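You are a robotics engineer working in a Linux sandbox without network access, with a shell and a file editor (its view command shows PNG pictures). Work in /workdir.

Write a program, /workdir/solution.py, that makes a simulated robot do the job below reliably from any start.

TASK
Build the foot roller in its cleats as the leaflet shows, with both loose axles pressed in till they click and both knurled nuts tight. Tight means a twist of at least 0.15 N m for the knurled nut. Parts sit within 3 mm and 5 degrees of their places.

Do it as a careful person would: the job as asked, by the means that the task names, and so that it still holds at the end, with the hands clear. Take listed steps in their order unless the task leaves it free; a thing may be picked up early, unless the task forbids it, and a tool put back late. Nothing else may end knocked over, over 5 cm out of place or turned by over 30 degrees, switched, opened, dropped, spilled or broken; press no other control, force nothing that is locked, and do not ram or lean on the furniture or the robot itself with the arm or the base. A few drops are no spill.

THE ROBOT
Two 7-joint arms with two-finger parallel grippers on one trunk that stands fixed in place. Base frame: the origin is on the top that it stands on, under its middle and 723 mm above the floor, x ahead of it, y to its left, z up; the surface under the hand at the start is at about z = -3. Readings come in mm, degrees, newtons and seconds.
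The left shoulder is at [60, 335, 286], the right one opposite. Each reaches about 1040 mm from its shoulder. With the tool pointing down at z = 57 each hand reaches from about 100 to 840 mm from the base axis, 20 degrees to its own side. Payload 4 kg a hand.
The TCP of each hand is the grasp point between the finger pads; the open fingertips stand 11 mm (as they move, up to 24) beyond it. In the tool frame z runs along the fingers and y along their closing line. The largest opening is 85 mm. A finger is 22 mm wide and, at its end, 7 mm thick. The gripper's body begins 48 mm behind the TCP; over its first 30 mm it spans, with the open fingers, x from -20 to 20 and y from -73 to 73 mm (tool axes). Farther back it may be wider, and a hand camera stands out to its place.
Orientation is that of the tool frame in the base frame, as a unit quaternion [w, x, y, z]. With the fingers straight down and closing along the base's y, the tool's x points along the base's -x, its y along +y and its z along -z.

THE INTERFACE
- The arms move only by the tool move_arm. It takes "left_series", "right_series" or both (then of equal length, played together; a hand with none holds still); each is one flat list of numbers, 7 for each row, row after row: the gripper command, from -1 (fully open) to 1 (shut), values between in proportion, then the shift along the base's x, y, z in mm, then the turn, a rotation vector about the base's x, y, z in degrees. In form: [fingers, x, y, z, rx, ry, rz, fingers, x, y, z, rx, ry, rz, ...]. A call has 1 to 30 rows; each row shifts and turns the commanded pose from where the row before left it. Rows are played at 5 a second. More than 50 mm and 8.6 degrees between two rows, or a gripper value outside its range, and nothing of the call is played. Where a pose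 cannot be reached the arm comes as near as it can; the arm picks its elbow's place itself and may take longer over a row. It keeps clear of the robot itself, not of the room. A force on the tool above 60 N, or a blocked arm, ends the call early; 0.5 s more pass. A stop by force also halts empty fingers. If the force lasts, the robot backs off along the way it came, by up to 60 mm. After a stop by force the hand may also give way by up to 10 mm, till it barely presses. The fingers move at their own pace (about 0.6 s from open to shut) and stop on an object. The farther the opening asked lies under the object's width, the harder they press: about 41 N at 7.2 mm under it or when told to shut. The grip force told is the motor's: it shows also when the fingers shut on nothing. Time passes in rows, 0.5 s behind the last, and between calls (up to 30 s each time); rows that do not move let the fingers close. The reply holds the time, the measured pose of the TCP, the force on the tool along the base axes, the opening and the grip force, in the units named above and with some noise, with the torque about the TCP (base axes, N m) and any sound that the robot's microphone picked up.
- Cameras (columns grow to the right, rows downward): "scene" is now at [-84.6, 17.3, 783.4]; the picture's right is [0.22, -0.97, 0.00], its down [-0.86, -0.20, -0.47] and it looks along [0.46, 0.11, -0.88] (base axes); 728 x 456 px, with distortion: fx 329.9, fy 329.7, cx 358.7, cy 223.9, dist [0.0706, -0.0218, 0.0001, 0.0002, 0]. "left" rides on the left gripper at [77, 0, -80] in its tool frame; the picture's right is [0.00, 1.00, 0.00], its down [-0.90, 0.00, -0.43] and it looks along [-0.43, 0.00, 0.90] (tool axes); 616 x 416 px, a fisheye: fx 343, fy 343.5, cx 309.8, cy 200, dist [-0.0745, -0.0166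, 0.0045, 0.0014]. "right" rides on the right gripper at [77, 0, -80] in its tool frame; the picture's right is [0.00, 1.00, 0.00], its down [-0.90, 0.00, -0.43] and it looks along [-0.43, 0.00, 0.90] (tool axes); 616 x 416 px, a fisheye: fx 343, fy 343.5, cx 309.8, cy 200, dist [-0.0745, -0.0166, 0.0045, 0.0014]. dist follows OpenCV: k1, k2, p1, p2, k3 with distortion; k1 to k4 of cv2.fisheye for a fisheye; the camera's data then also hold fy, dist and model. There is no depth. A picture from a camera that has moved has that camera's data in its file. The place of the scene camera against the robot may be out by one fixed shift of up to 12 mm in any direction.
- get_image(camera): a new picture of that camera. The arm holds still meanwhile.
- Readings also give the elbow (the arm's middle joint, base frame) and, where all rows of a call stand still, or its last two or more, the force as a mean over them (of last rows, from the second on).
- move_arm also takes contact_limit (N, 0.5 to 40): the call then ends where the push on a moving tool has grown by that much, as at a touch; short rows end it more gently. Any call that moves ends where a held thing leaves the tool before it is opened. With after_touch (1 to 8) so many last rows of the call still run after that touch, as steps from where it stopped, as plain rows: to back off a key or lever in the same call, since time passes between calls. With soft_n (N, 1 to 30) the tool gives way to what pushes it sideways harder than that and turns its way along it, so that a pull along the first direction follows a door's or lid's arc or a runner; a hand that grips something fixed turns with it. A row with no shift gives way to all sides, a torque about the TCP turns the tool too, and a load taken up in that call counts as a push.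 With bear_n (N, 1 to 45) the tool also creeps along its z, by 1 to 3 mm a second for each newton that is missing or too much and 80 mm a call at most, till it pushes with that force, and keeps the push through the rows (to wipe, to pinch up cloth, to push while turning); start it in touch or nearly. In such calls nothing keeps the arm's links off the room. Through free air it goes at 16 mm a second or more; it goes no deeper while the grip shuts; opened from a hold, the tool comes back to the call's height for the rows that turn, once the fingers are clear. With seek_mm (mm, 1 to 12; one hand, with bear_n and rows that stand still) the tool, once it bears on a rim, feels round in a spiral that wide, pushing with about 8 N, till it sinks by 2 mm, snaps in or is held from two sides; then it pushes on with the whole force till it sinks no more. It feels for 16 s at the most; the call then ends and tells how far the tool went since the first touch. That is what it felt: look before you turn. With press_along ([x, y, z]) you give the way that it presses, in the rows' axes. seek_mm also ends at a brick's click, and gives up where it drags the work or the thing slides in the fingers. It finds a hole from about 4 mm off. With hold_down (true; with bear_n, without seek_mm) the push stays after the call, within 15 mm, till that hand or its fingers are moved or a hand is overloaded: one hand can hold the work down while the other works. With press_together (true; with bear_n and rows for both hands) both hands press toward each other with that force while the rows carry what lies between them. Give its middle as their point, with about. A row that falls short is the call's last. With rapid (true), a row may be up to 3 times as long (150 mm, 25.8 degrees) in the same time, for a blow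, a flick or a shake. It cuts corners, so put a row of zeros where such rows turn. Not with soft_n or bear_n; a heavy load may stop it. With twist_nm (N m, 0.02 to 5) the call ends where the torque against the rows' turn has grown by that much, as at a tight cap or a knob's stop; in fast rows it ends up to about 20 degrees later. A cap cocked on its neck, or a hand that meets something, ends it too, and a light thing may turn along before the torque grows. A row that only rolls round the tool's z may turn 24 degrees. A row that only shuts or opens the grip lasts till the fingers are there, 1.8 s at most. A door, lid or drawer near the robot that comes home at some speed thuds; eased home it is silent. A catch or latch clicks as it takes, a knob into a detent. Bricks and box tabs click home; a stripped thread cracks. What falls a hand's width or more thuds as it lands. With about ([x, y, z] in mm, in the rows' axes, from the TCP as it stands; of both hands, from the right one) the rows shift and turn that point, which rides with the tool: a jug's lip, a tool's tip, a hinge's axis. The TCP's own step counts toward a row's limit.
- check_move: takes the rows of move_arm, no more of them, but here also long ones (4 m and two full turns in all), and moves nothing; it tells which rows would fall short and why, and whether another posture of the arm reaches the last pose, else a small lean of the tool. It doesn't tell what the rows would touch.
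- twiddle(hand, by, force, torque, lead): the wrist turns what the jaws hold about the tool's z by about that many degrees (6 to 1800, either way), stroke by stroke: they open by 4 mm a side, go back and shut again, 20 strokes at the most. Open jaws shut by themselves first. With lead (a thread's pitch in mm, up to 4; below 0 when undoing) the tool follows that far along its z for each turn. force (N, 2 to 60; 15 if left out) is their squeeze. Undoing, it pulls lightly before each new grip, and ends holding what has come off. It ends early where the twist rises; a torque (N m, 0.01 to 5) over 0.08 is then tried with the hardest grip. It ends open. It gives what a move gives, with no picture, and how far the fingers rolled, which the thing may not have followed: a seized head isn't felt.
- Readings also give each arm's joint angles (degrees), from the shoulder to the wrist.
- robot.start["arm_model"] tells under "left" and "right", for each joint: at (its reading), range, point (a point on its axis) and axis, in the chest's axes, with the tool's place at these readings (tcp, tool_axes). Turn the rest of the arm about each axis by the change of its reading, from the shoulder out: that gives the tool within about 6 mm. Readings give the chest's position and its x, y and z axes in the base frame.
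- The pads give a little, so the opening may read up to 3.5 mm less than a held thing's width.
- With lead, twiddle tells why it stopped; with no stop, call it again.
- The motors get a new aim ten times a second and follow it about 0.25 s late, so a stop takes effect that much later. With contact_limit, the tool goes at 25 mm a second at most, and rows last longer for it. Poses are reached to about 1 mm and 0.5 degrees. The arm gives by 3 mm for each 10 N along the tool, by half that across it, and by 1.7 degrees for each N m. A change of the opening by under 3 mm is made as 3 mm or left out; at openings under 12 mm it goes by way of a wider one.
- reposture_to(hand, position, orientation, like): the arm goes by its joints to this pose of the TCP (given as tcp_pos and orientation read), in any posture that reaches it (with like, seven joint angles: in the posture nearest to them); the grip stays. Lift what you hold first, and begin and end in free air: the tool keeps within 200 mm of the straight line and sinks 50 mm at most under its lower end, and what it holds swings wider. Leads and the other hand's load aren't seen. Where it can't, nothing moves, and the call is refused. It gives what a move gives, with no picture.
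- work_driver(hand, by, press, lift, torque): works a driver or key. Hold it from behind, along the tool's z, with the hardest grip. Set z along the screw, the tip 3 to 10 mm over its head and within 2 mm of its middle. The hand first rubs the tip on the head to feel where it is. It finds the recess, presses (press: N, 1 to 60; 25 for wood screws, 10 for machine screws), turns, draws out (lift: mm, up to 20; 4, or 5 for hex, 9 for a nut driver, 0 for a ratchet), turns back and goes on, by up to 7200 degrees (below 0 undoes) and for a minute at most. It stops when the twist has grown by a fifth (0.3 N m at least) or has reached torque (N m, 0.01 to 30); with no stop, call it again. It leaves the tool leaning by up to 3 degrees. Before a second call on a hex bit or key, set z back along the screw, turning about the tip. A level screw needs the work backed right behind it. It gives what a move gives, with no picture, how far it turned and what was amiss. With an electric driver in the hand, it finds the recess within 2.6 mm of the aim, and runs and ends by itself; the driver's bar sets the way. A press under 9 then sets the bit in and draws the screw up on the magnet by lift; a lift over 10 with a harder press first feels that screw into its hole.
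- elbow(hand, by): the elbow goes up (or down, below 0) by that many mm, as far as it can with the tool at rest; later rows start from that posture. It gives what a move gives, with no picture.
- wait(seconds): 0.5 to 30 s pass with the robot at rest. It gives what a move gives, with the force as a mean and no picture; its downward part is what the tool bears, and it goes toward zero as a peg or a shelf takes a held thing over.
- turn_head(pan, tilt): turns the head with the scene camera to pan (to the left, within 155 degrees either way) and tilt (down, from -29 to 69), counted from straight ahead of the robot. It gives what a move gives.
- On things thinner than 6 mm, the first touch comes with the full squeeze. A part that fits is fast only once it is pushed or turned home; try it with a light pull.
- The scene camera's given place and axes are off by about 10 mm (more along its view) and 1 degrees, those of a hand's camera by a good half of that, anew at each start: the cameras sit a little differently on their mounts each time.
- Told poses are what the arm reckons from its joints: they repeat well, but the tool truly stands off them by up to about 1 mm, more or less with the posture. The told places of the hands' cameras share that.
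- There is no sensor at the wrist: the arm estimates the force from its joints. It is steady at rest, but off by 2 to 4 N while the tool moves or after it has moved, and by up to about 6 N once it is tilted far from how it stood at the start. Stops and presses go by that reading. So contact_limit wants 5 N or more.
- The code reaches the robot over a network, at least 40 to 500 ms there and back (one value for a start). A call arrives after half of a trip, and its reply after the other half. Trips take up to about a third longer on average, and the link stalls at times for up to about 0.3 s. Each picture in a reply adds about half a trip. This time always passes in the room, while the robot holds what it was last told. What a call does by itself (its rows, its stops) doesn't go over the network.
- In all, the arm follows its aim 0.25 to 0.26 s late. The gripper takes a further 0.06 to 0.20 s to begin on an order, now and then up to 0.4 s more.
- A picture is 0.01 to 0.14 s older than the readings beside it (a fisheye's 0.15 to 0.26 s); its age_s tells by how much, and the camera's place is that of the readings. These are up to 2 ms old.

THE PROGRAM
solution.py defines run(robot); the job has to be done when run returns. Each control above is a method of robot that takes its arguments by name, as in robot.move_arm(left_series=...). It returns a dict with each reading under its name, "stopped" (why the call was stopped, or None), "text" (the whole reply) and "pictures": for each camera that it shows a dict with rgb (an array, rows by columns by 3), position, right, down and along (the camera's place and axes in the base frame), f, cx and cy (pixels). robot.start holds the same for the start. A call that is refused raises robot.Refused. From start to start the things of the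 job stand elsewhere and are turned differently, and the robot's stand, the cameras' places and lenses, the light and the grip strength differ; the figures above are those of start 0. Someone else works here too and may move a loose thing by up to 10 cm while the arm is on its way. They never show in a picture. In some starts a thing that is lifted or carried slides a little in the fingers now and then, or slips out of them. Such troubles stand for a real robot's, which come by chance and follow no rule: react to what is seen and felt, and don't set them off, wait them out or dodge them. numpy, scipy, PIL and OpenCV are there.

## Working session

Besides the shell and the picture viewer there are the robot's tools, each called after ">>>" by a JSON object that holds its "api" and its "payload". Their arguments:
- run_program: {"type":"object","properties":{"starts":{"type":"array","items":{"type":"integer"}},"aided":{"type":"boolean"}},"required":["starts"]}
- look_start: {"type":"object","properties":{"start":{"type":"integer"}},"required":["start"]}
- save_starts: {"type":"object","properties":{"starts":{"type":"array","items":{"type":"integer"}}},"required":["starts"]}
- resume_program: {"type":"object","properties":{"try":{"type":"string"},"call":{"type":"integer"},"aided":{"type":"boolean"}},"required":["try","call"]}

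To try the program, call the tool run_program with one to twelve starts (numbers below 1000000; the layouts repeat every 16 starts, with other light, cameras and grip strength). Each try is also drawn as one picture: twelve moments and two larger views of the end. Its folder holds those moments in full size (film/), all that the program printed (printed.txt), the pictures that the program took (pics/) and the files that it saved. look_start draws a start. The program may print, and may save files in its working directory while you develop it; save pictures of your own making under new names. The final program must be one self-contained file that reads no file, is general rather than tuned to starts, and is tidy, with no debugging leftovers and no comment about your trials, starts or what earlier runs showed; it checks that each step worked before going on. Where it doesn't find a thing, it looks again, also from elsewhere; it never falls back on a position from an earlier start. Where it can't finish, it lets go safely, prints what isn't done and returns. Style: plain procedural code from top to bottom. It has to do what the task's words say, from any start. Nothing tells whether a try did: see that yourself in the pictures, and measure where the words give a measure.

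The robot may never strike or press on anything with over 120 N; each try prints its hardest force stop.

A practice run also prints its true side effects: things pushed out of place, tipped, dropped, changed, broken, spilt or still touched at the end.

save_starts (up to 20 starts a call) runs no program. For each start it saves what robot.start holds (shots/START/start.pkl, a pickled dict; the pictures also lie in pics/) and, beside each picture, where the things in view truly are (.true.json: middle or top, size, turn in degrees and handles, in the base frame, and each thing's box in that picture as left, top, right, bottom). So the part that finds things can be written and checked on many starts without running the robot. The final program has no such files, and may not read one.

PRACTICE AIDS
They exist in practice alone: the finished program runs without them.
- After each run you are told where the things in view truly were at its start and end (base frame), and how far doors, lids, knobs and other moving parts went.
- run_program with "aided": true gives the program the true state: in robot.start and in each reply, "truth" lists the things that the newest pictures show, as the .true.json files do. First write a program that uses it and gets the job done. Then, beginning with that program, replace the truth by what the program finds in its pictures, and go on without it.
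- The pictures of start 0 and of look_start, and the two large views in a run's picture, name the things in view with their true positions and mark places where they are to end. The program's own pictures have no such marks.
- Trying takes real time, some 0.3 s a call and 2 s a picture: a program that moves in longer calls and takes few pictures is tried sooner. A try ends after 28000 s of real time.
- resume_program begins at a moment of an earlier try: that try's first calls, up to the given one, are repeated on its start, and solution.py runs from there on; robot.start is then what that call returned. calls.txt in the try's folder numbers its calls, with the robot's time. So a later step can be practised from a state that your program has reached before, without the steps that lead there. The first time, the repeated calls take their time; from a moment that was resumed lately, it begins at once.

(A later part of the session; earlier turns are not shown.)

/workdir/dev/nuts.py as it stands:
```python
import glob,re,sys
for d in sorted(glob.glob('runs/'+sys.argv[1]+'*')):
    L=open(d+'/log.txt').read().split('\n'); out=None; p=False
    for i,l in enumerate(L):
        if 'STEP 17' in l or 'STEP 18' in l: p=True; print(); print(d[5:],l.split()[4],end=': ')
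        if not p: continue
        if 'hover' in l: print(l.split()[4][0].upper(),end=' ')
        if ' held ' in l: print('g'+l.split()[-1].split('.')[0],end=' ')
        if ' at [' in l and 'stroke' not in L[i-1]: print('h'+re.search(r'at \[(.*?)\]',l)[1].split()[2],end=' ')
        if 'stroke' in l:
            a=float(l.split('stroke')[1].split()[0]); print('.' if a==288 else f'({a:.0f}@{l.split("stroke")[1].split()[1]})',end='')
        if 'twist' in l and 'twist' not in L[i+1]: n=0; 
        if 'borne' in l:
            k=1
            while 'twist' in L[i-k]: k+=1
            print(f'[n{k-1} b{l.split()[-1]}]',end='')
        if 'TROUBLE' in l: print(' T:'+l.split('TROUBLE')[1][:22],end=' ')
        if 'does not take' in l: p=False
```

```bash
cd /workdir && cat src/70_build.py
```

```text
# ------------------------------------------------------------------ fitting a part

def in_place(step):
    """The step's part, in its place."""
    height = step.level + (SIZES[step.kind][-1] + SIZES["cheek"][2]) / 2
    part = make_part(step.kind, from_frame(job.base, np.array([step.place, 0, height]) * job.scale))
    part.axes = job.base.axes
    return part


def seat(hand, step, offset):
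    """The tool's pose when the step's part, held at this offset, is in its place as this arm has it.

    The fingers close across the row of axles. For a nut the wrist is wound back, and the
    pose's "stroke" tells how far it has room to roll from there.
    """
    top = job.top[hand]
    middle = from_frame(top, np.array([step.place, 0, step.level + SIZES[step.kind][-1] / 2]) * job.scale)
    yaws = [heading(top.axes[:, 0]) + 180]
    if step.kind == "nut":
        tried = heading(middle - shoulder(hand)) + 180 + np.linspace(STROKE, -STROKE, 25) / 2
        free = [reaches(hand, Record(centre=middle + offset[2] * UP, axes=tool_axes(yaw))) for yaw in tried]
        yaws = tried[largest_patch(np.array(free))] if any(free) else yaws
    axes = tool_axes(yaws[0])
    return Record(centre=middle - axes @ offset, axes=axes, stroke=yaws[0] - yaws[-1])


def lead_in(step):
    """How far above its place the step's part is when it first can meet the work."""
    return (HOLE_DEPTH if step.kind == "axle" else STUD_HEIGHT - step.level) * job.scale


def above(step, home):
    """The pose from which the step's part is lowered onto the work."""
    return shifted(home, (lead_in(step) + 16) * UP)


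def lift_off(hand, step, home):
    """Draws the held part straight up off the work, and holds it above the pose home."""
    go(hand, at_height(job.aim[hand], above(step, home).centre[2]))
    go(hand, above(step, home))


def hands_for(step):
    """The hands that can fit the step's part."""
    hands = []
    for hand in SIDE:
        home = seat(hand, step, top_offset(make_part(step.kind, job.base.centre)))
        poses = [shifted(home, up * UP) for up in (max(lead_in(step) - 90, 0), lead_in(step) + 30)]
        if all(reaches(hand, pose) for pose in poses) and (step.kind != "nut" or home.stroke > 130):
            hands.append(hand)
    return hands


def clicked():
    return "snap" in job.heard or "click" in job.heard


def press_axle(hand, step, home):
    """Presses the axle into its hole till it clicks. If it does not, the hand feels round for the hole."""
    job.heard = ""
    for reach in (0, 5, 10):
        lower(hand, shifted(home, 2 * UP), 3)
        full(hand, home)  # DEV
        if reach:
            seek(hand, 45, reach)
            full(hand, home)  # DEV
        if not clicked():
            press(hand, 45, 10)
            full(hand, home)  # DEV
        if clicked():
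            return
        lift_off(hand, step, home)
    raise Trouble("the axle did not click in")


def slide_on(hand, step, home):
    """Slides a roller or the cheek down the axles, to its place or till the palm is near their ends.

    A part that lands on an axle's end has shifted in the fingers, and is offered again a little aside.
    """
    end = (AXLE_HEIGHT if step.kind == "fluted" else STUD_HEIGHT) * job.scale
    lowest = max(job.top[hand].centre[2] + end - PALM + 5, home.centre[2] - 5)
    threaded = home.centre[2] + end - step.level * job.scale - 6
    for aside in ((0, 0), (3, 0), (-3, 0), (6, 0), (-6, 0), (0, 3), (0, -3), (9, 0), (-9, 0)):
        goal = shifted(home, home.axes[:, :2] @ aside)
        if any(aside):
            lift_off(hand, step, goal)
        lower(hand, at_height(goal, lowest))
        full(hand, home)  # DEV
        if tool(hand).centre[2] < threaded:
            return
    raise Trouble(f"the {step.kind} does not go down")


def roll(hand, angle, sink=0.0, **options):
    """Rolls the hand clockwise while it sinks by so much. Returns how far it got."""
    start, count = job.aim[hand], int(abs(angle) / 24.01) + 1
    way = np.array([0, 0, -sink, 0, 0, -angle])
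    if play(hand, [way / count] * count, **options):
        job.aim[hand] = tool(hand)
        rolled = heading(start.axes[:, 0]) - heading(tool(hand).axes[:, 0])
        return angle / 2 + wrap(rolled - angle / 2)
    job.aim[hand] = turned(shifted(start, way[:3]), -angle)
    return angle


def twist(hand):
    return job.now[hand + "_torque"][2]


def tighten(hand, opening):
    """Twists the nut on by small steps with the hardest grip, then opens. Returns the twist that it bore.

    The steps also make good what the hand has undone as it swung back from a stop.
    """
    set_fingers(hand, 0)
    twists = [twist(hand)]
    while len(twists) < 28 and twists[-1] - min(twists) < 3 * TIGHT:
        roll(hand, 1)
        twists.append(twist(hand))
    set_fingers(hand, opening)
    say("      twists", np.round(100 * np.array(twists)).astype(int), "idle", twist(hand), "borne", max(twists) - twist(hand))  # DEV
    return max(twists) - twist(hand)


def start_nut(hand, step, home):
    """Lowers the nut onto its stud's thread, and moves home to there. Returns how far it has yet to go.

    A nut that lands on the stud's end is offered again a little aside. For that it is only
    eased off, never lifted, since the work might come with it.
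    """
    middle, height = home.centre, lower(hand, home, 2, slack=lead_in(step) + 5)
    full(hand, home)  # DEV
    for aside in (*2 * ring(UP, 6), *4 * ring(UP, 12), 0):
        if height < lead_in(step) + 0.3:
            break
        move(hand, shifted(home, (height + 1.5) * UP), 3)
        home.centre = middle + aside
        move(hand, shifted(home, (height + 1.5) * UP), 3)
        height = min(lower(hand, home, 2), height)
        full(hand, home)  # DEV
    job.held[hand] = None
    return min(height, lead_in(step))


def screw_nut(hand, step, home):
    """Runs the nut down its stud, stroke by stroke with a grip of about 40 N, and tightens it.

    A nut that binds within its first turns is cocked: that stroke is undone. It runs stiffly
    before it is home, so at first twice the twist is asked for.
    """
    height = start_nut(hand, step, home)
    knurls, squeeze = width(hand), np.clip(290 / job.now[hand + "_finger_force"], 3.5, 9)
    lead = home.stroke / 360 * THREAD_PITCH
    advance, enough = 0.0, 2 * TIGHT
    for stroke in range(int(20 / lead)):
        angle = roll(hand, home.stroke, lead + (0.3 if stroke else 1.3), twist_nm=0.55)
        say("   stroke", angle, advance, "real", round(time.time() - _DEV.t)); full(hand, home)  # DEV
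        binds = angle != home.stroke
        if binds and advance < 2:
            roll(hand, -angle)
            continue
        advance += angle / 360 * THREAD_PITCH
        if binds or advance > height + 0.7:
            if tighten(hand, knurls + 11) > enough:
                return
            enough = max(enough - 0.06, TIGHT)
        else:
            set_fingers(hand, knurls + 11)
        roll(hand, -angle)
        move(hand, shifted(home, max(height - advance, 0) * UP))
        if set_fingers(hand, knurls - squeeze) < knurls - 2.5 and job.now[hand + "_finger_force"] < 4:
            raise Trouble("the nut has fallen off its stud")
    set_fingers(hand, knurls + 11)
    job.faults.append("a nut is not tight")


def tick_off(step):
    job.fixed.append(in_place(step))
    job.steps.remove(step)


def bring(step):
    """Brings the step's part to above its place. Returns the hand, and its pose when the part is home."""
    hand = fetch(step.kind, hands_for(step))
    home = seat(hand, step, job.held[hand].centre)
    travel(hand, above(step, home))
    return hand, home


def grip_on_stud(step):
    """Grips a nut that has fallen onto its stud. Returns the hand, and its pose when the nut is home."""
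    hand, nut, step.on_stud = hands_for(step)[0], in_place(step), False
    home, breadth = seat(hand, step, top_offset(nut)), 2 * nut.half[0]
    over = shifted(home, 60 * UP)
    travel(hand, over)
    set_fingers(hand, breadth + 14)
    if feel(hand, shifted(home, 7 * UP), 45, 2.5) > 2.5 or abs(set_fingers(hand, 0) - breadth) > 4.5:
        let_go(hand, over.centre[2])
        raise Trouble("the fingers did not get the nut")
    job.held[hand] = in_hand(home, nut)
    return hand, home


def do_step(step):
    hand, home = grip_on_stud(step) if step.on_stud else bring(step)
    checkpoint("over")  # DEV
    fit = {"axle": press_axle, "nut": screw_nut}.get(step.kind, slide_on)
    if step.kind == "nut" and _DEV.conf.get("no_screw"): fit = lambda *a: (lower(hand, home, 2), full(hand, home))  # DEV
    fit = mischief(fit)  # DEV
    clear = job.top[hand].centre[2] + STUD_HEIGHT + 55
    try:
        fit(hand, step, home)
    except Trouble:
        if holds(hand):
            lift_off(hand, step, home)
        else:
            let_go(hand, clear)
        raise
    tick_off(step)
    let_go(hand, clear)


# ------------------------------------------------------------------ after a mishap

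def put_back(hand):
    """Sets what the hand holds down where it came from or, if there is no way there, on a free spot."""
    if not holds(hand):
        job.held[hand] = None
        return
    source = job.held[hand].source
    lie = 90 if tilt_of(source.part) > 45 else 0
    for release in chain([source], islice(landings(source, free_spots(source.part, lie), lie), 0, 60, 5)):
        if holds(hand) and gets_to(hand, release.over):
            return set_down(release)
    raise Trouble(f"the {source.part.kind} could not be put back")


def is_there(part):
    """Whether a look from the side, with nothing else in line, shows this part on the work."""
    poses = []
    for far, pitch in ((220, 25), (220, 10), (290, 25), (290, 10)):
        for yaw in job.mat.yaw + np.array([90, -90, 70, -70, 110, -110]):
            sight = about_z(yaw) @ about_y(27)[:, 0]
            if clear_of(job.parts + job.sockets, part.centre + np.outer(range(-far, 400, 10), sight), 15).all():
                poses.append(camera_pose(part.centre - far * sight, yaw, pitch))
    for hand in sorted(SIDE, key=job.parked.get):
        _DEV.tag = "side " + part.kind  # DEV
        view = look_from(hand, poses)
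        if view is not None:
            probes = part.centre + 6 * UP + np.outer([-0.65, 0.65], part.half[-2] * view.axes[:, 0])
            say("   side", part.kind, sample(view.warmth, project(view, probes)), project(view, probes).ravel())  # DEV
            return (sample(view.warmth, project(view, probes)) > 0.2).all()
    return False


def look_on_work():
    """Finds out whether a missing part has fallen into its place.

    A roller or the cheek is then done with, an axle is taken from there again, and a nut is turned there.
    """
    kind = job.steps[0].kind
    steps = [step for step in job.steps if step.kind == kind]
    missing = count_of(kind, job.parts) < len(steps)
    step = next((step for step in steps[:2] if missing and is_there(in_place(step))), None)
    if step is None:
        return
    if kind == "axle":
        job.parts.append(make_part(kind, in_place(step).centre + 2 * UP))
    elif kind == "nut":
        step.on_stud = True
    else:
        tick_off(step)


def recover(attempt):
    """After a mishap: puts back what is still held, and looks for all loose parts again."""
    for hand in SIDE:
        put_back(hand)
    survey((0, 50, -50)[attempt % 3])
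    look_on_work()


def leaflet_steps():
    """What goes where, in the leaflet's order; levels count from the base cheek's top."""
    inner, outer = ROW[[2, 1]], ROW[[3, 0]]
    stack = 4 * SIZES["fluted"][1]
    plan = [("axle", place, -HOLE_DEPTH) for place in inner]
    plan += [("fluted", place, layer * stack / 4) for layer in range(4) for place in inner]
    plan += [("grooved", place, layer * stack / 3) for layer in range(3) for place in outer]
    plan += [("cheek", 0, stack)] + [("nut", place, stack + SIZES["cheek"][2]) for place in outer]
    return [Record(kind=kind, place=place, level=level, on_stud=False) for kind, place, level in plan]


def build():
    """Works through the steps. After a mishap it looks round again and takes the step anew."""
    while job.steps:
        checkpoint("step")  # DEV
        job.failed = []
        for attempt in range(ATTEMPTS):
            try:
                if attempt:
                    recover(attempt - 1)
                do_step(job.steps[0])
                break
            except (Trouble, job.robot.Refused) as trouble:
                print(f"Mishap: {trouble}")
                say("TROUBLE", trouble)  # DEV
                checkpoint("trouble")  # DEV
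                if attempt == ATTEMPTS - 1 or not job.steps:
                    return


def withdraw():
    """Puts back what is still held, and takes both hands away from the work."""
    for hand in sorted(SIDE, key=job.parked.get):
        for action in (put_back, park):
            try:
                action(hand)
            except (Trouble, job.robot.Refused) as trouble:
                print(f"Mishap: {trouble}")


def run(robot):
    vars(job).clear()
    robot = Counted(robot)  # DEV
    job.robot, job.now = robot, robot.start
    job.aim = {hand: tool(hand) for hand in SIDE}
    job.opening = dict.fromkeys(SIDE, FULL_OPENING)
    job.held, job.parked = dict.fromkeys(SIDE), dict.fromkeys(SIDE, False)
    job.mount, job.top, job.parts, job.sockets, job.faults = {}, {}, [], [], []
    job.steps, job.heard, job.red_limit = leaflet_steps(), "", 0.04
    if resumed(): return build(), withdraw(), say("DONE", len(job.steps), "left")  # DEV
    try:
        learn_workplace()
    except (Trouble, robot.Refused) as trouble:
        print(f"Nothing is built: {trouble}")
        return
    build()
    withdraw()
    say("DONE", len(job.steps), "left, real", round(time.time() - _DEV.t))  # DEV
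    if job.steps:
        job.faults.append("still to be fitted: " + ", ".join(step.kind for step in job.steps))
    print("Not done: " + "; ".join(job.faults) if job.faults else "The foot roller is built.")
```

```bash
cd /workdir && sed -n 255,456p src/30_motion.py; cat dev/final.sh dev/build.sh
```

```text
def reposture(hand, pose, joints):
    """Goes by the joints to the pose, in the given posture. False if the robot refuses."""
    x, y, z, w = Rotation.from_matrix(pose.axes).as_quat().tolist()
    try:
        stopped = note(job.robot.reposture_to(hand=hand, position=pose.centre.tolist(),
                                              orientation=[w, x, y, z], like=joints.tolist()))["stopped"]
    except job.robot.Refused:
        say("   refused", hand, joints_of(hand), joints)  # DEV
        return False
    job.aim[hand] = tool(hand) if stopped else pose
    if stopped:
        raise Trouble(f"the {hand} arm was stopped ({stopped})")
    return True


def swing(hand, goal, joints):
    """Goes by the joints to the goal. False if the robot refuses even a short stage of the way.

    The robot keeps to short ways and tilts a load only so far at a time, so it goes in stages.
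    """
    way = np.linspace(joints_of(hand), joints, 25)
    poses = [arm_pose(hand, between) for between in way[:-1]] + [goal]
    tilt, done = 180 if job.held[hand] is None else 42, 0
    while done < 24:
        stage = next((i for i in range(done, 23) if length(poses[i].centre - poses[done].centre) > 400
                      or angle_between(poses[i].axes[2], poses[done].axes[2]) > tilt), 24)
        while not reposture(hand, poses[stage], way[stage]):
            stage = (done + stage) // 2
            if stage == done:
                return False
        done = stage
    return True


def is_singular(joints):
    """Whether two pairs of joints are nearly in line, so that the arm cannot tell the force on its tool."""
    return np.hypot(joints[5], min(abs(joints[1]), abs(abs(joints[4]) - 90))) < 14


def swing_is_clear(hand, start, end):
    """Whether arm, hand and load keep their distance between two postures, or gain it from the start."""
    around, first = surroundings(hand), arm_pose(hand, start)
    solids = obstacles() + around
    least = min(5, arm_room(hand, start, around) - 1)
    cramped = min(8, hand_room(hand, first, solids) - 1)
    lowest = min(first.centre[2], arm_pose(hand, end).centre[2]) - 40
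    count = int(np.abs(end - start) @ [1, 1, 1, 1, 0.5, 0.5, 0.3] / 3) + 4
    for share in np.sin(np.linspace(0, np.pi / 2, count)[1:]) ** 2:
        joints = start + share * (end - start)
        pose, margin = arm_pose(hand, joints), min(8 + 15 * np.sin(np.pi * share), cramped + 60 * share)
        if is_singular(joints) and not (is_singular(start) or is_singular(end)):
            return False
        if (pose.centre[2] < lowest or arm_room(hand, joints, around) < least
                or hand_room(hand, pose, solids) < margin):
            return False
    return True


def line_is_clear(hand, start, end, margin, elbow_room=5):
    """Whether the arm can follow a straight line, with this much room round hand and load."""
    around, solids = surroundings(hand), obstacles()
    shift, turn = end.centre - start.centre, turn_vector(end.axes @ start.axes.T)
    before = None
    for share in np.linspace(0, 1, int(length(shift) / 18 + length(turn) / 8) + 2)[1:]:
        pose = Record(centre=start.centre + share * shift, axes=turn_matrix(share * turn) @ start.axes)
        joints = posture(hand, pose)
        if (joints is None or (before is not None and np.abs(joints - before).max() > 45)
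                or arm_room(hand, joints, around) < elbow_room
                or hand_room(hand, pose, solids + around) < margin):
            return False
        before = joints
    return True


def stations(hand):
    """Postures that an arm may pass through. In the last it is out of the other's way."""
    side = SIDE[hand]
    roll = np.clip(joints_of(hand)[6], -120, 120)
    return [np.array([inward - side * job.mat.yaw, lean, 0, bend, 0, nod, roll])
            for inward, lean, bend, nod in ((20, 0, 103, 77), (45, 8, 92, 80), (15, -2, 88, 94),
                                            (20, -20, 128, 0), (0, 20, 100, 0), (12, -3, 55, 70))]


def swing_to(hand, goal, joints):
    """Swings to the goal, if need be by way of stations and raised postures. False if no way is clear."""
    start = joints_of(hand)
    spare = [np.array([*station[:6], roll]) for station in stations(hand)
             for roll in (start[6] / 2 + joints[6] / 2, start[6], joints[6])]
    spare += [end + [0, -lean, 0, bend, 0, 0, 0] for end in (start, joints)
              for lean, bend in ((25, 0), (50, -30), (12, 0), (12, 10), (8, -10))
              if 10 < end[3] + bend < 143 and end[1] - lean > -20]
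    routes = [[start]]
    for route in routes:
        if swing_is_clear(hand, route[-1], joints):
            return all(swing(hand, arm_pose(hand, via), via) for via in route[1:]) and swing(hand, goal, joints)
        clear = [swing_is_clear(hand, route[-1], via) for via in spare]
        routes += [route + [via] for via, is_clear in zip(spare, clear) if is_clear]
        spare = [via for via, is_clear in zip(spare, clear) if not is_clear]
    return False


def rise(hand, z):
    """Lifts the hand straight up toward the height z, as far as it can go."""
    start = job.aim[hand]
    for height in np.arange(z, start.centre[2] + 10, -30):
        if line_is_clear(hand, start, at_height(start, height), -2):
            return go(hand, at_height(start, height))


def park(hand):
    """Puts the arm up out of the other's way."""
    if job.parked[hand]:
        return
    joints = stations(hand)[-1]
    if not swing_to(hand, arm_pose(hand, joints), joints):
        rise(hand, 360)
        if not swing_to(hand, arm_pose(hand, joints), joints):
            raise Trouble(f"the {hand} arm has no clear way up")
    job.parked[hand] = True


def reaches(hand, pose):
    """Whether the arm can hold the tool at this pose, once the other arm is out of the way."""
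    joints = posture(hand, pose)
    if joints is None:
        return False
    return arm_room(hand, joints, fixtures(hand) + [post(shoulder(OTHER[hand]), 60, 470)]) > 10


def travel(hand, goal):
    """Takes the hand through free air to the goal, over what is in the way.

    It goes straight only where the elbow, which then picks its own place, has room to spare.
    """
    park(OTHER[hand])
    job.parked[hand] = False
    joints = posture(hand, goal)
    if joints is None:
        raise Trouble(f"the {hand} hand cannot reach there")
    start, now = job.aim[hand], joints_of(hand)
    if (np.abs(joints - now)[[1, 3, 4, 5, 6]].max() < 35 and abs(now[2]) < 10
            and length(goal.centre - start.centre) < 220 and line_is_clear(hand, start, goal, 9, 50)):
        return go(hand, goal)
    for height in (0, 280, 400):
        rise(hand, height)
        over = at_height(goal, max(height, goal.centre[2]))
        while over.centre[2] > goal.centre[2] and not (posture(hand, over) is not None
                                                       and line_is_clear(hand, over, goal, 4)):
            over = at_height(goal, max(over.centre[2] - 30, goal.centre[2]))
        if swing_to(hand, over, posture(hand, over)):
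            return go(hand, goal) if over.centre[2] > goal.centre[2] else None
    raise Trouble(f"the {hand} hand has no clear way there")


def gets_to(hand, goal):
    """Travels to the goal if it can. Returns whether it got there."""
    try:
        travel(hand, goal)
    except Trouble:
        return False
    return True


def look(camera):
    """A new picture, with a hand camera's pose set right once its mount is known."""
    view = make_view(job.robot.get_image(camera=camera)["pictures"][camera])
    view.camera = camera
    if camera in SIDE:
        view.tool, view.joints, view.opening = tool(camera), joints_of(camera), width(camera)
    keep(view)  # DEV
    return remounted(view, job.mount[camera]) if camera in job.mount else view


def drift(hand, joints, errors):
    """The tool's true shift and turn against its reading, if the five middle joints are out by so much."""
    told, true = arm_pose(hand, joints), arm_pose(hand, joints + [0, *errors, 0])
    return Record(shift=true.centre - told.centre, turn=true.axes @ told.axes.T)


def remounted(view, mount):
    """The view set right by the mount: the camera's shift and turn in its own axes, and the joints' errors."""
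    turn = drift(view.camera, view.joints, mount[6:]).turn
    centre = view.tool.centre + turn @ (from_frame(view, mount[:3]) - view.tool.centre)
    return Record(**{**vars(view), "centre": centre, "axes": turn @ view.axes @ turn_matrix(mount[3:6])})


def camera_pose(place, yaw, pitch):
    """The tool's pose that has the hand camera at this place."""
    axes = tool_axes(yaw, pitch)
    return Record(centre=place - axes @ CAMERA_PLACE, axes=axes)


def look_from(hand, poses):
    """A picture from the first of the poses that the hand can get to, or None."""
    for pose in poses:
        if reaches(hand, pose) and hand_room(hand, pose, obstacles()) > 15 and gets_to(hand, pose):
            move(hand, pose)
            return look(hand)
    return None


#!/bin/bash
# the clean build
cd /workdir
cat src/[1-9]*.py | grep -v "# DEV$" > ${1:-solution.py}; python3 -m py_compile ${1:-solution.py}; python3 dev/names.py ${1:-solution.py}; wc -l ${1:-solution.py}
#!/bin/bash
# development build with logging
cd /workdir
(cat src/10_head.py; echo "_CONF = $(cat dev/conf.json)  # DEV"; cat dev/devtools.py $(ls src/[2-9]*.py) $1) > solution.py; python3 -m py_compile solution.py
```

```bash
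cd /workdir && for s in 41 43 44 45 46 47 48 49; do echo "== $s"; grep -v "stops so far': '1, the hardest at 90 N'}" runs/032_start$s/log.txt | grep -E "TROUBLE|MISCHIEF|off the mark|passed its limit|not done|Not done|thud|crack" | cut -c1-200; done; python3 dev/nuts.py 032
```

```text
== 41
[206 c102 v25]    off the mark [-1.   -1.9  -2.68] [-0.59 -0.17  0.11]
[244 c118 v26]    off the mark [-0.8  -1.2  -2.58] [-0.25 -0.2   0.  ]
[1135 c437 v61]    MISCHIEF ['aim', 2.5, 0]
[1293 c506 v62]    MISCHIEF ['aim', 0, -3]
== 43
[189 c94 v24]    MISCHIEF ['aim', 0, 3]
[200 c99 v24]    off the mark [ 0.2  -0.4  -2.71] [0.21 0.25 0.  ]
[234 c115 v25]    off the mark [-1.8  -1.2  -9.21] [-0.13  0.22 -0.  ]
[260 c129 v26] TROUBLE the fingers did not get the fluted
[1150 c520 v68]    MISCHIEF ['aim', 0, 2.5]
[1181 c533 v69]    MISCHIEF ['aim', -3.5, 2]
== 44
[200 c98 v25]    off the mark [-0.7  -1.4  -5.74] [-0.23  0.34  0.11]
[232 c113 v26]    off the mark [-0.9  -1.6  -3.64] [-0.34  0.46  0.  ]
[345 c167 v33]    off the mark [-0.96 -0.24  1.26] [-0.   -0.23 -0.03]
[422 c207 v40] TROUBLE the fluted is not where it was
[1118 c482 v85]    MISCHIEF ['drop', 0, 0]
[1122 c485 v85] TROUBLE let fall for a test
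== 45
[189 c100 v25]    off the mark [-1.9  -1.4  -9.37] [0.11 0.12 0.  ]
[220 c116 v26]    off the mark [-1.5  -1.3  -7.27] [-0.23  0.11  0.  ]
[242 c129 v27] TROUBLE the fingers did not get the fluted
[945 c442 v66]    MISCHIEF ['aim', 2.5, 0]
[1250 c624 v72]    MISCHIEF ['aim', 0, -3]
== 46
[180 c97 v25]    off the mark [-2.1  -0.6  -0.52] [-0.56  0.48 -0.  ]
[210 c112 v26]    off the mark [-1.5  -1.2   1.08] [-0.45  0.13  0.11]
[325 c170 v31] TROUBLE the fingers did not get the fluted
[869 c418 v65]    MISCHIEF ['aim', 3, 0]
[1161 c563 v76]       ! {'heard': 'thud'}
[1169 c567 v76] TROUBLE the nut has fallen off its stud
[1703 c802 v102]    MISCHIEF ['drop', 0, 0]
[1706 c805 v102] TROUBLE let fall for a test
== 47
[202 c97 v25]    MISCHIEF ['aim', 0, 3]
[211 c102 v25]    off the mark [-1.5 -2.9 -6.3] [0. 0. 0.]
[260 c123 v26]    off the mark [-0.6  -1.7  -4.43] [-0.23  0.02 -0.  ]
[762 c343 v50]    MISCHIEF ['aim', 0, 2.5]
[792 c356 v51]    MISCHIEF ['aim', -3.5, 2]
== 48
[197 c104 v25]    off the mark [-2.7  -2.   -6.01] [-0.32  0.48 -0.  ]
[228 c119 v26]    off the mark [-0.9  -1.9  -5.21] [-0.21  0.36 -0.  ]
[322 c167 v30] TROUBLE the fingers did not get the fluted
[986 c473 v74]    MISCHIEF ['drop', 0, 0]
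[989 c476 v74] TROUBLE let fall for a test
== 49
[208 c111 v26]    off the mark [-0.4  -1.1   1.23] [-0.34 -0.11  0.  ]
[444 c202 v37] TROUBLE the fluted is not where it was
[613 c281 v55] TROUBLE the left arm was stopped (stopped (left hand): the held thing left the tool; the commanded pose is now the measured one)
[1146 c523 v88]    MISCHIEF ['aim', 2.5, 0]
[1248 c572 v88]    off the mark [ 0.9  -1.3   0.43] [-0.15  0.25  0.18]
[1329 c609 v94]    MISCHIEF ['aim', 0, -3]

032_start41 17: L g78 h6.81 .......(29@7.0)[n0 b0.85]
032_start41 18: R g78 h12.18 h11.88 h7.08 ......(161@6.0)[n0 b0.58]
032_start43 17: L g71 h11.87 h11.87 h11.27 h8.57 ........(23@8.0)[n0 b0.27](24@8.08)[n0 b0.46]
032_start43 18: R g71 h7.72 (156@0.0)(156@0.54)(156@1.08)(156@1.63)(156@2.17)(156@2.71)(156@3.25)(156@3.79)(156@4.33)(156@4.88)(156@5.42)(156@5.96)(156@6.5)(156@7.04)(61@7.58)[n0 b0.43](13@7.79)[n0 b0.63]
032_start44 17: L g64  T: let fall for a test h7.45 .......(177@7.0)[n0 b0.78]
032_start44 18: R g64 h6.92 .......(24@7.0)[n0 b0.74]
032_start45 17: L g32 h11.4 h11.5 h11.2 h11.2 h6.9 ........[n0 b0.39].[n0 b0.42].[n0 b0.42]
032_start45 18: L g31 L g31 h11.55 h7.25 ........[n0 b0.4].[n0 b0.46]
032_start46 17: R g49 R g49 R g49 h16.54 h16.54 h16.64 h16.64 h16.64 h16.34 h16.54 h16.44 h16.34 h16.54 h16.54 h16.34 h16.24 h16.54 h16.34 h16.44 h16.34 h16.44 h16.54 h16.34 ... T: the nut has fallen of R g49 L g49 L g49 h9.15 ..........[n0 b0.75]
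032_start46 18: L g49 L g50 L g50  T: let fall for a test h6.79 ........[n0 b0.0](245@8.0)[n0 b0.35](32@8.85)[n0 b0.41]
032_start47 17: L g90 h11.14 h11.04 h9.94 h11.04 h11.24 h11.24 h11.34 h11.14 h6.34 ........[n0 b1.02]
032_start47 18: L g90 h6.78 ........[n0 b0.87]
032_start48 17: L g91  T: let fall for a test h6.51 ........[n0 b0.7]
032_start48 18: R g91 R g91 R g91 h7.79 .........[n0 b0.77]
032_start49 17: R g92 h7.6 ......(245@6.0)[n0 b1.37]
032_start49 18: L g92 L g93 h12.32 h12.62 h12.62 h12.42 h12.52 h7.62 ......(239@6.0)[n0 b0.96]
```

```bash
cd /workdir && grep -v -E "seen |hues|long cheek" runs/032_start46/log.txt | sed -n '/STEP 16/,/STEP 18/p' | cut -c1-190
```

```text
[837 c404 v64] STEP 16 cheek 0 108 real 1377
[852 c410 v65]    hover right cheek [340.41 116.01  21.68] moved [-0.26 -0.71 -0.  ] match 0.98 grow -0.02 grip -3.57 0.0 [ 0.    0.   17.22] 3.38
[858 c413 v65]    held [-0.06 -0.01 17.32] width 47.6 47.64 [-0.4, 0.1, 0.6] 49.3
[869 c418 v65]    MISCHIEF ['aim', 3, 0]
[873 c420 v65]       ! {'stopped': 'stopped in row 9 (right hand): touch'}
[873 c420 v65]    at [-0.73  0.95 16.43] F [0.2, -0.6, -0.8] T [0.12, 0.31, 0.19] w 47.6 g 48.9 j7 -54.5
[876 c422 v65] STEP 17 nut 78.0 124 real 1436
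[896 c436 v69]    near nut [ 520.97 -302.5    13.13] [-0.99  0.11 -0.  ] 0.78 -> nut [ 519.32 -302.86   13.16] [ 0.99 -0.16 -0.  ] 0.85 [66, 67, 68, 69] [0.51]
[963 c453 v73]    near nut [442.46 404.05  13.04] [0.03 1.   0.  ] 0.82 -> nut [441.32 403.19  13.17] [ 0.04  1.   -0.  ] 0.97 [70, 71, 72, 73] [-0.54]
[963 c453 v73]    shift nut tilt 90.0 to [ 447.66 -160.16   39.76] -0.0
[980 c461 v74]    hover right nut [ 519.19 -303.02   13.16] moved [-0.13 -0.17  0.  ] match 0.98 grow 0.29 grip -9.1 0.0 [-2.    0.   12.77] 1.81
[985 c464 v74]    held [-1.78  0.34 12.54] width 26.9 26.5 [1.5, 0.6, 0.0] 49.5
[995 c469 v74]    shift nut tilt 90.0 to [ 452.1  -173.55   34.59] -65.0
[999 c472 v75]    hover right nut [ 445.85 -160.71   26.99] moved [-0.04  0.73  0.  ] match 0.98 grow 0.23 grip 26.35 25.0 [-4.    0.   17.27] 1.51
[1005 c475 v75]    held [-3.92  0.25 17.27] width 26.9 26.5 [-0.7, 0.6, 2.3] 49.9
[1037 c486 v76]    hover right nut [ 446.26 -159.98   23.66] moved [ 0.18  1.12 -0.  ] match 1.0 grow -0.17 grip -3.53 0.0 [ 0.   0.  21.7] 7.35
[1042 c489 v76]    held [ 0.68  0.24 21.64] width 26.9 26.5 [1.5, 0.4, 0.2] 49.6
[1058 c493 v76]       ! {'stopped': 'stopped in row 9 (right hand): touch'}
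[1060 c494 v76]       ! {'stopped': 'stopped in row 5 (right hand): touch'}
[1060 c494 v76]    at [ 0.18  0.86 16.54] F [1.1, -0.4, 0.4] T [0.24, 0.05, -0.16] w 26.9 g 49.4 j7 143.1
[1063 c497 v76]       ! {'stopped': 'stopped in row 5 (right hand): touch'}
[1063 c497 v76]    at [ 0.38  0.36 16.54] F [2.0, -0.2, -0.6] T [0.3, 0.22, 0.02] w 26.9 g 49.6 j7 142.8
[1067 c500 v76]       ! {'stopped': 'stopped in row 5 (right hand): touch'}
[1067 c500 v76]    at [ 0.01  0.66 16.64] F [1.7, 1.0, -1.8] T [0.04, 0.33, 0.12] w 26.9 g 50.1 j7 142.6
[1070 c503 v76]       ! {'stopped': 'stopped in row 5 (right hand): touch'}
[1070 c503 v76]    at [ 0.01  0.56 16.64] F [0.7, 1.1, 0.0] T [-0.01, 0.06, 0.07] w 26.9 g 49.6 j7 142.7
[1074 c506 v76]       ! {'stopped': 'stopped in row 5 (right hand): touch'}
[1074 c506 v76]    at [ 0.28  0.36 16.64] F [0.4, 0.8, 0.0] T [0.08, 0.02, 0.07] w 26.9 g 49.9 j7 142.9
[1078 c509 v76]       ! {'stopped': 'stopped in row 5 (right hand): touch'}
[1078 c509 v76]    at [ 0.54  0.16 16.34] F [2.0, 0.6, -0.8] T [0.07, 0.14, 0.06] w 26.9 g 50.0 j7 142.8
[1081 c512 v76]       ! {'stopped': 'stopped in row 5 (right hand): touch'}
[1081 c512 v76]    at [-0.06  0.46 16.54] F [0.8, 0.7, 0.5] T [0.11, 0.13, 0.07] w 26.9 g 49.7 j7 142.5
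[1085 c515 v76]       ! {'stopped': 'stopped in row 5 (right hand): touch'}
[1085 c515 v76]    at [ 0.08  0.36 16.44] F [2.0, -0.7, 0.3] T [0.44, 0.28, -0.01] w 26.9 g 49.5 j7 142.0
[1088 c518 v76]       ! {'stopped': 'stopped in row 5 (right hand): touch'}
[1088 c518 v76]    at [ 0.18  0.39 16.34] F [0.5, -0.1, 0.7] T [0.4, 0.3, 0.0] w 26.9 g 49.8 j7 141.7
[1092 c521 v76]       ! {'stopped': 'stopped in row 5 (right hand): touch'}
[1092 c521 v76]    at [ 0.04  0.76 16.54] F [0.5, -1.8, 1.3] T [0.66, 0.14, 0.12] w 26.9 g 49.5 j7 141.6
[1095 c524 v76]       ! {'stopped': 'stopped in row 5 (right hand): touch'}
[1095 c524 v76]    at [-0.12  0.86 16.54] F [1.4, -0.4, 1.5] T [0.35, 0.34, 0.01] w 26.9 g 50.1 j7 141.6
[1099 c527 v76]       ! {'stopped': 'stopped in row 5 (right hand): touch'}
[1099 c527 v76]    at [ 0.14  0.66 16.34] F [0.7, 0.4, 1.2] T [0.2, 0.16, 0.04] w 26.9 g 50.0 j7 141.8
[1102 c530 v76]       ! {'stopped': 'stopped in row 5 (right hand): touch'}
[1102 c530 v76]    at [ 0.28  0.52 16.24] F [0.5, -0.6, 0.2] T [0.22, -0.13, 0.06] w 26.9 g 49.6 j7 141.9
[1106 c533 v76]       ! {'stopped': 'stopped in row 5 (right hand): touch'}
[1106 c533 v76]    at [-0.52  0.46 16.54] F [1.5, -1.3, 0.1] T [0.34, 0.1, 0.1] w 26.9 g 49.8 j7 141.9
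[1109 c536 v76]       ! {'stopped': 'stopped in row 4 (right hand): touch'}
[1109 c536 v76]    at [-0.02  0.12 16.34] F [1.7, -0.9, 0.9] T [0.28, 0.17, -0.04] w 26.9 g 49.8 j7 142.0
[1113 c539 v76]       ! {'stopped': 'stopped in row 5 (right hand): touch'}
[1113 c539 v76]    at [ 0.31  0.36 16.44] F [0.2, 0.4, 0.6] T [0.19, -0.1, 0.09] w 26.9 g 50.0 j7 141.9
[1116 c542 v76]       ! {'stopped': 'stopped in row 5 (right hand): touch'}
[1116 c542 v76]    at [ 0.08  0.66 16.34] F [0.0, -0.6, 1.2] T [0.22, 0.02, 0.27] w 26.9 g 50.1 j7 141.7
[1120 c545 v76]       ! {'stopped': 'stopped in row 5 (right hand): touch'}
[1120 c545 v76]    at [-0.29  0.76 16.44] F [0.6, 0.3, 1.0] T [0.13, 0.02, 0.28] w 26.9 g 49.7 j7 141.3
[1123 c548 v76]       ! {'stopped': 'stopped in row 5 (right hand): touch'}
[1123 c548 v76]    at [ 0.18  0.69 16.54] F [0.7, -0.7, 0.1] T [0.39, 0.08, 0.15] w 26.9 g 50.1 j7 141.0
[1127 c551 v76]       ! {'stopped': 'stopped in row 5 (right hand): touch'}
[1127 c551 v76]    at [-0.02  0.46 16.34] F [0.2, 0.0, -0.6] T [0.13, -0.21, -0.05] w 26.9 g 49.9 j7 141.0
[1132 c552 v76]    stroke 288.0 0.0 real 2035
[1132 c552 v76]    at [ 0.18 -0.04 16.64] F [0.7, 0.1, 5.2] T [0.11, 0.15, 0.08] w 26.9 g 49.9 j7 -97.9
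[1146 c557 v76]    stroke 288.0 1.0 real 2087
[1146 c557 v76]    at [-0.22  0.66  9.34] F [-0.1, -1.7, 4.5] T [0.38, -0.03, 0.17] w 27.6 g 39.1 j7 -101.5
[1159 c562 v76]    stroke 288.0 2.0 real 2142
[1159 c562 v76]    at [0.08 0.86 7.14] F [1.5, -0.8, -0.2] T [0.23, 0.16, 0.05] w 26.9 g 29.4 j7 -101.0
[1161 c563 v76]       ! {'heard': 'thud'}
[1169 c567 v76] TROUBLE the nut has fallen off its stud
[1226 c607 v88]    socket 0.0 axle 0.07 6
[1256 c623 v92]    near nut [411.68 -41.17  28.46] [-0.08  0.43 -0.9 ] 0.77 -> nut [410.84 -42.83  23.7 ] [-0.  0. -1.] 0.54 [89, 90, 91, 92] [-1.81  0.89 -1.72]
[1322 c640 v96]    near nut [442.3  404.01  13.06] [0.04 1.   0.  ] 0.87 -> nut [441.31 403.11  13.15] [ 0.03  1.   -0.  ] 0.89 [93, 94, 95, 96] [0.1]
[1322 c640 v96]    shift nut tilt 0.0 to [ 401.93 -120.4    39.91] 45.0
[1356 c648 v97]    hover right nut [412.45 -44.36  23.7 ] moved [ 1.61 -1.53  0.  ] match 0.96 grow 0.52 grip 86.47 -45.0 [-2.    0.   20.27] 1.87
[1361 c651 v97]    held [-1.93 -0.06 19.99] width 27.6 26.5 [-1.4, 1.3, 1.8] 49.5
[1383 c658 v97]    shift nut tilt 90.0 to [ 378.12 -103.23   39.41] 45.0
[1399 c665 v98]    hover left nut [ 390.36 -133.91   26.99] moved [ 2.62 -6.34 -0.  ] match 1.0 grow -0.06 grip 26.41 -45.0 [ 2.    0.   20.27] 2.33
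[1404 c668 v98]    held [ 1.8  -0.47 19.65] width 26.9 26.5 [2.3, -1.1, 2.5] 49.9
[1437 c681 v99]    hover left nut [390.79 -97.07  23.66] moved [ 1.46  0.59 -0.  ] match 1.0 grow -0.04 grip -3.53 0.0 [ 0.   0.  21.7] 7.35
[1443 c684 v99]    held [ 0.14  0.77 22.14] width 27.6 26.5 [1.6, -0.6, 1.8] 49.6
[1455 c688 v99]       ! {'stopped': 'stopped in row 12 (left hand): touch'}
[1455 c688 v99]    at [0.19 0.25 9.15] F [-0.1, 0.2, 2.1] T [-0.04, -0.21, 0.19] w 27.6 g 49.1 j7 -142.8
[1460 c689 v99]    stroke 288.0 0.0 real 2677
[1460 c689 v99]    at [ 0.29 -0.05  8.55] F [0.3, -0.7, 4.3] T [0.03, -0.11, 0.03] w 27.6 g 50.2 j7 94.5
[1474 c694 v99]    stroke 288.0 1.0 real 2785
[1474 c694 v99]    at [ 0.79 -0.15  7.45] F [2.4, -1.6, 2.0] T [-0.05, -0.24, 0.0] w 27.6 g 29.3 j7 97.2
[1487 c699 v99]    stroke 288.0 2.0 real 2884
[1487 c699 v99]    at [0.19 0.05 6.65] F [-1.1, -0.5, 2.8] T [0.14, -0.12, 0.05] w 26.9 g 27.0 j7 98.8
[1500 c704 v99]    stroke 288.0 3.0 real 2991
[1500 c704 v99]    at [ 0.79 -0.25  5.55] F [2.9, -1.3, 2.9] T [-0.04, -0.16, 0.08] w 27.6 g 29.6 j7 97.2
[1513 c709 v99]    stroke 288.0 4.0 real 3098
[1513 c709 v99]    at [ 0.79 -0.25  4.55] F [2.8, -0.7, 1.5] T [-0.23, -0.17, 0.02] w 27.3 g 29.1 j7 98.4
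[1526 c714 v99]    stroke 288.0 5.0 real 3214
[1526 c714 v99]    at [ 0.49 -0.35  3.85] F [2.7, -1.8, 3.3] T [0.03, -0.19, -0.07] w 27.6 g 29.4 j7 96.7
[1539 c719 v99]    stroke 288.0 6.0 real 3333
[1539 c719 v99]    at [ 0.49 -0.05  2.85] F [-0.4, 0.5, 4.8] T [-0.13, -0.07, -0.05] w 27.6 g 29.3 j7 97.7
[1552 c724 v99]    stroke 288.0 7.0 real 3443
[1552 c724 v99]    at [ 0.79 -0.15  1.85] F [2.8, 0.1, 1.3] T [-0.13, -0.11, -0.03] w 27.3 g 29.1 j7 97.4
[1566 c729 v99]    stroke 288.0 8.0 real 3583
[1566 c729 v99]    at [-0.31 -0.85  1.15] F [2.3, -4.3, 4.0] T [0.23, 0.1, 0.04] w 27.6 g 30.0 j7 96.3
[1582 c734 v99]    stroke 288.0 9.0 real 3735
[1582 c734 v99]    at [-0.21 -0.55  0.45] F [1.1, -2.5, 3.2] T [0.16, 0.07, 0.1] w 27.6 g 32.5 j7 96.8
[1609 c763 v99]       twists [11 18 13 13 24 20 11 14 15  7 10 14 13 19 29 44 59 44 61 80 72 45 48 50 54 41 44 44] idle 0.05 borne 0.75
[1610 c764 v99] STEP 18 nut -78.0 124 real 4058
```

```bash
cd /workdir && for s in 45 46 48; do echo "== $s"; grep -v -E "seen |hues|long cheek" runs/032_start$s/log.txt | grep -B2 -A2 "did not get" | cut -c1-190; done; cat dev/lab.py | head -60
```

```text
== 45
[221 c117 v26] STEP 2 fluted 26.0 0.0 real 288
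[234 c124 v27]    hover left fluted [315.52 424.58  26.15] moved [ 0.35 -0.21  0.  ] match 0.87 grow 0.47 grip 3.42 0.0 [ 0.    0.   19.34] 8.73
[242 c129 v27] TROUBLE the fingers did not get the fluted
[311 c175 v40]    hover left fluted [312.76 481.86  26.2 ] moved [ 0.11 -0.36  0.  ] match 0.87 grow 0.59 grip 3.42 0.0 [ 0.    0.   19.34] 8.78
[317 c178 v40]    held [ 0.25 -0.41 19.5 ] width 34.4 33.02 [0.7, -0.4, 0.8] 31.6
== 46
[312 c162 v30] STEP 6 fluted 26.0 54.0 real 447
[317 c165 v31]    hover left fluted [448.28 338.22  27.25] moved [-0.73 -0.46 -0.  ] match 0.93 grow 0.52 grip -3.53 0.0 [ 0.    0.   19.55] 9.41
[325 c170 v31] TROUBLE the fingers did not get the fluted
[375 c209 v43]    poor grooved [183.68 -91.63  17.41] match 0.36 grow -0.08 tilt 90.0
[395 c215 v44]    hover right fluted [438.64 248.44  27.18] moved [-0.62 -0.73 -0.  ] match 0.87 grow 0.49 grip -3.53 0.0 [ 0.    0.   19.55] 9.34
== 48
[310 c159 v29] STEP 5 fluted -26.0 27.0 real 410
[314 c162 v30]    hover left fluted [386.47 491.56  22.76] moved [ 0.67 -0.13  0.  ] match 0.91 grow 0.5 grip -6.55 0.0 [ 0.    0.   19.22] 8.45
[322 c167 v30] TROUBLE the fingers did not get the fluted
[392 c213 v43]    hover left fluted [399.9  415.23  22.8 ] moved [ 0.82 -0.16 -0.  ] match 0.95 grow 0.61 grip -6.55 0.0 [ 0.    0.   19.22] 8.49
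[397 c216 v43]    held [ 0.68  0.26 19.1 ] width 33.2 32.62 [0.3, -0.1, 1.1] 91.9
# offline access to the program's functions and to recorded tries
import glob, json, pickle, sys, os, time
for f in sorted(glob.glob('/workdir/src/*.py')): exec(compile(open(f).read(), f, 'exec'))
np.set_printoptions(precision=2, suppress=True, linewidth=200)
_DEV=Record(n=0)
def say(*a): print(*[round(float(x), 2) if isinstance(x, (float, np.floating)) else x for x in a])
def rdir(run): return glob.glob(f'/workdir/runs/{run}')[0]
def metas(run): return [pickle.load(open(f,'rb')) for f in sorted(glob.glob(rdir(run)+'/v*.pkl'))]
import functools
@functools.lru_cache(None)
def view_joints(run):
    J=[];last={}
    for l in open(rdir(run)+'/trace.txt'):
        m=re.search(r"\} (left|right) \[.*\] [\d.]+ (\[[^\]]*\]) ",l)
        if 'get_image' in l:
            c=re.search(r"'camera': '(\w+)'",l).group(1); J.append(last.get(c))
        elif m: last[m.group(1)]=np.array(eval(m.group(2)))
    return J
def load(run, n, state=False, mount=True):
    d=rdir(run); pics=[p for p in sorted(glob.glob(d+'/pics/*.png'),key=lambda p:int(os.path.basename(p).split('_')[0]))][-len(glob.glob(d+'/v*.pkl')):]
    m=pickle.load(open(f'{d}/v{n:03d}.pkl','rb')); p=json.load(open(pics[n-1][:-3]+'json')); p['rgb']=cv2.imread(pics[n-1])[:,:,::-1]
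    v=make_view(p); v.rgb=p['rgb']
    for k in ('camera','opening','tool','n','tag'): setattr(v,k,m.get(k))
    if state: vars(job).update(m['job'])
    v.joints=view_joints(run)[n-1]
    return remounted(v,np.r_[job.mount[v.camera],np.zeros(5)][:11]) if mount and v.camera in getattr(job,'mount',{}) else v
def tagged(run, tag, cam=None, **k): return [load(run,m['n'],**k) for m in metas(run) if m['tag']==tag and cam in (None,m['camera'])]
def truth(start):
    seen={}
    if not os.path.exists(f'/workdir/shots/{start}'): start%=16
    for c in ('scene','left','right'):
        for t in json.load(open(f'/workdir/shots/{start}/pics/000_{c}.true.json'))['things']: seen[(t['name'],tuple(t['centre']))]=t
    return list(seen.values())
def crop(v, P, half=50, size=250, marks=(), img=None):
    c=project(v,P) if len(P)==3 else np.array(P,float); k=size/(2*half)
    M=np.array([[k,0,size/2-k*c[0]],[0,k,size/2-k*c[1]]]); im=cv2.warpAffine(np.ascontiguousarray(v.rgb if img is None else img),M,(size,size),flags=cv2.INTER_CUBIC)
    for pts,col in marks:
        pts=np.asarray(pts)
        if not pts.size: continue
        pts=project(v,pts) if pts.shape[-1]==3 else pts
        for q in pts.reshape(-1,2): cv2.circle(im,tuple(int(round(x*8)) for x in M@[*q,1]),7,col,-1,cv2.LINE_AA,3)
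    cv2.putText(im,str(getattr(v,'n','')),(2,12),0,0.45,(255,255,0),1)
    return im
def sheet(ims, cols, name='a'):
    h=max(i.shape[0] for i in ims); w=max(i.shape[1] for i in ims); M=np.zeros((h*((len(ims)+cols-1)//cols),w*cols,3),np.uint8)
    for k,i in enumerate(ims): M[k//cols*h:k//cols*h+i.shape[0],k%cols*w:k%cols*w+i.shape[1]]=i
    cv2.imwrite(f'/workdir/v/{name}.png',M[:,:,::-1])
def plane(v,o,a,b,ra,rb,res,step=10):
    B,A=np.meshgrid(np.arange(rb[0],rb[1],res),np.arange(ra[0],ra[1],res),indexing='ij')
    uv=project(v,np.array(o,float)+A[...,None]*np.array(a)+B[...,None]*np.array(b)).astype(np.float32)
    im=cv2.remap(np.ascontiguousarray(v.rgb),uv[...,0],uv[...,1],cv2.INTER_CUBIC); g=im.copy()
    for t in range(-2000,2000,step):
        c=(255,0,0) if t==0 else (0,255,255); x=int(round((t-ra[0])/res)); y=int(round((t-rb[0])/res))
        cv2.line(g,(x,0),(x,5000),c,1); cv2.line(g,(0,y),(5000,y),c,1)
    return cv2.addWeighted(im,0.65,g,0.35,0)
def side(v,o,ra,rb,res,step=10): return plane(v,o,unit(np.cross(UP,v.centre-np.array(o))),-UP,ra,rb,res,step)
RUNS=[os.path.basename(d) for d in sorted(glob.glob('/workdir/runs/018*')+glob.glob('/workdir/runs/020*'),key=lambda d:int(d.split('start')[1]))]
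def first_state(run,k=0):
    f=sorted(glob.glob(rdir(run)+'/c*.pkl'),key=lambda f:int(f.split('/c')[-1][:-4]))[k]
    vars(job).clear(); vars(job).update(pickle.load(open(f,'rb'))); job.failed=[]
```

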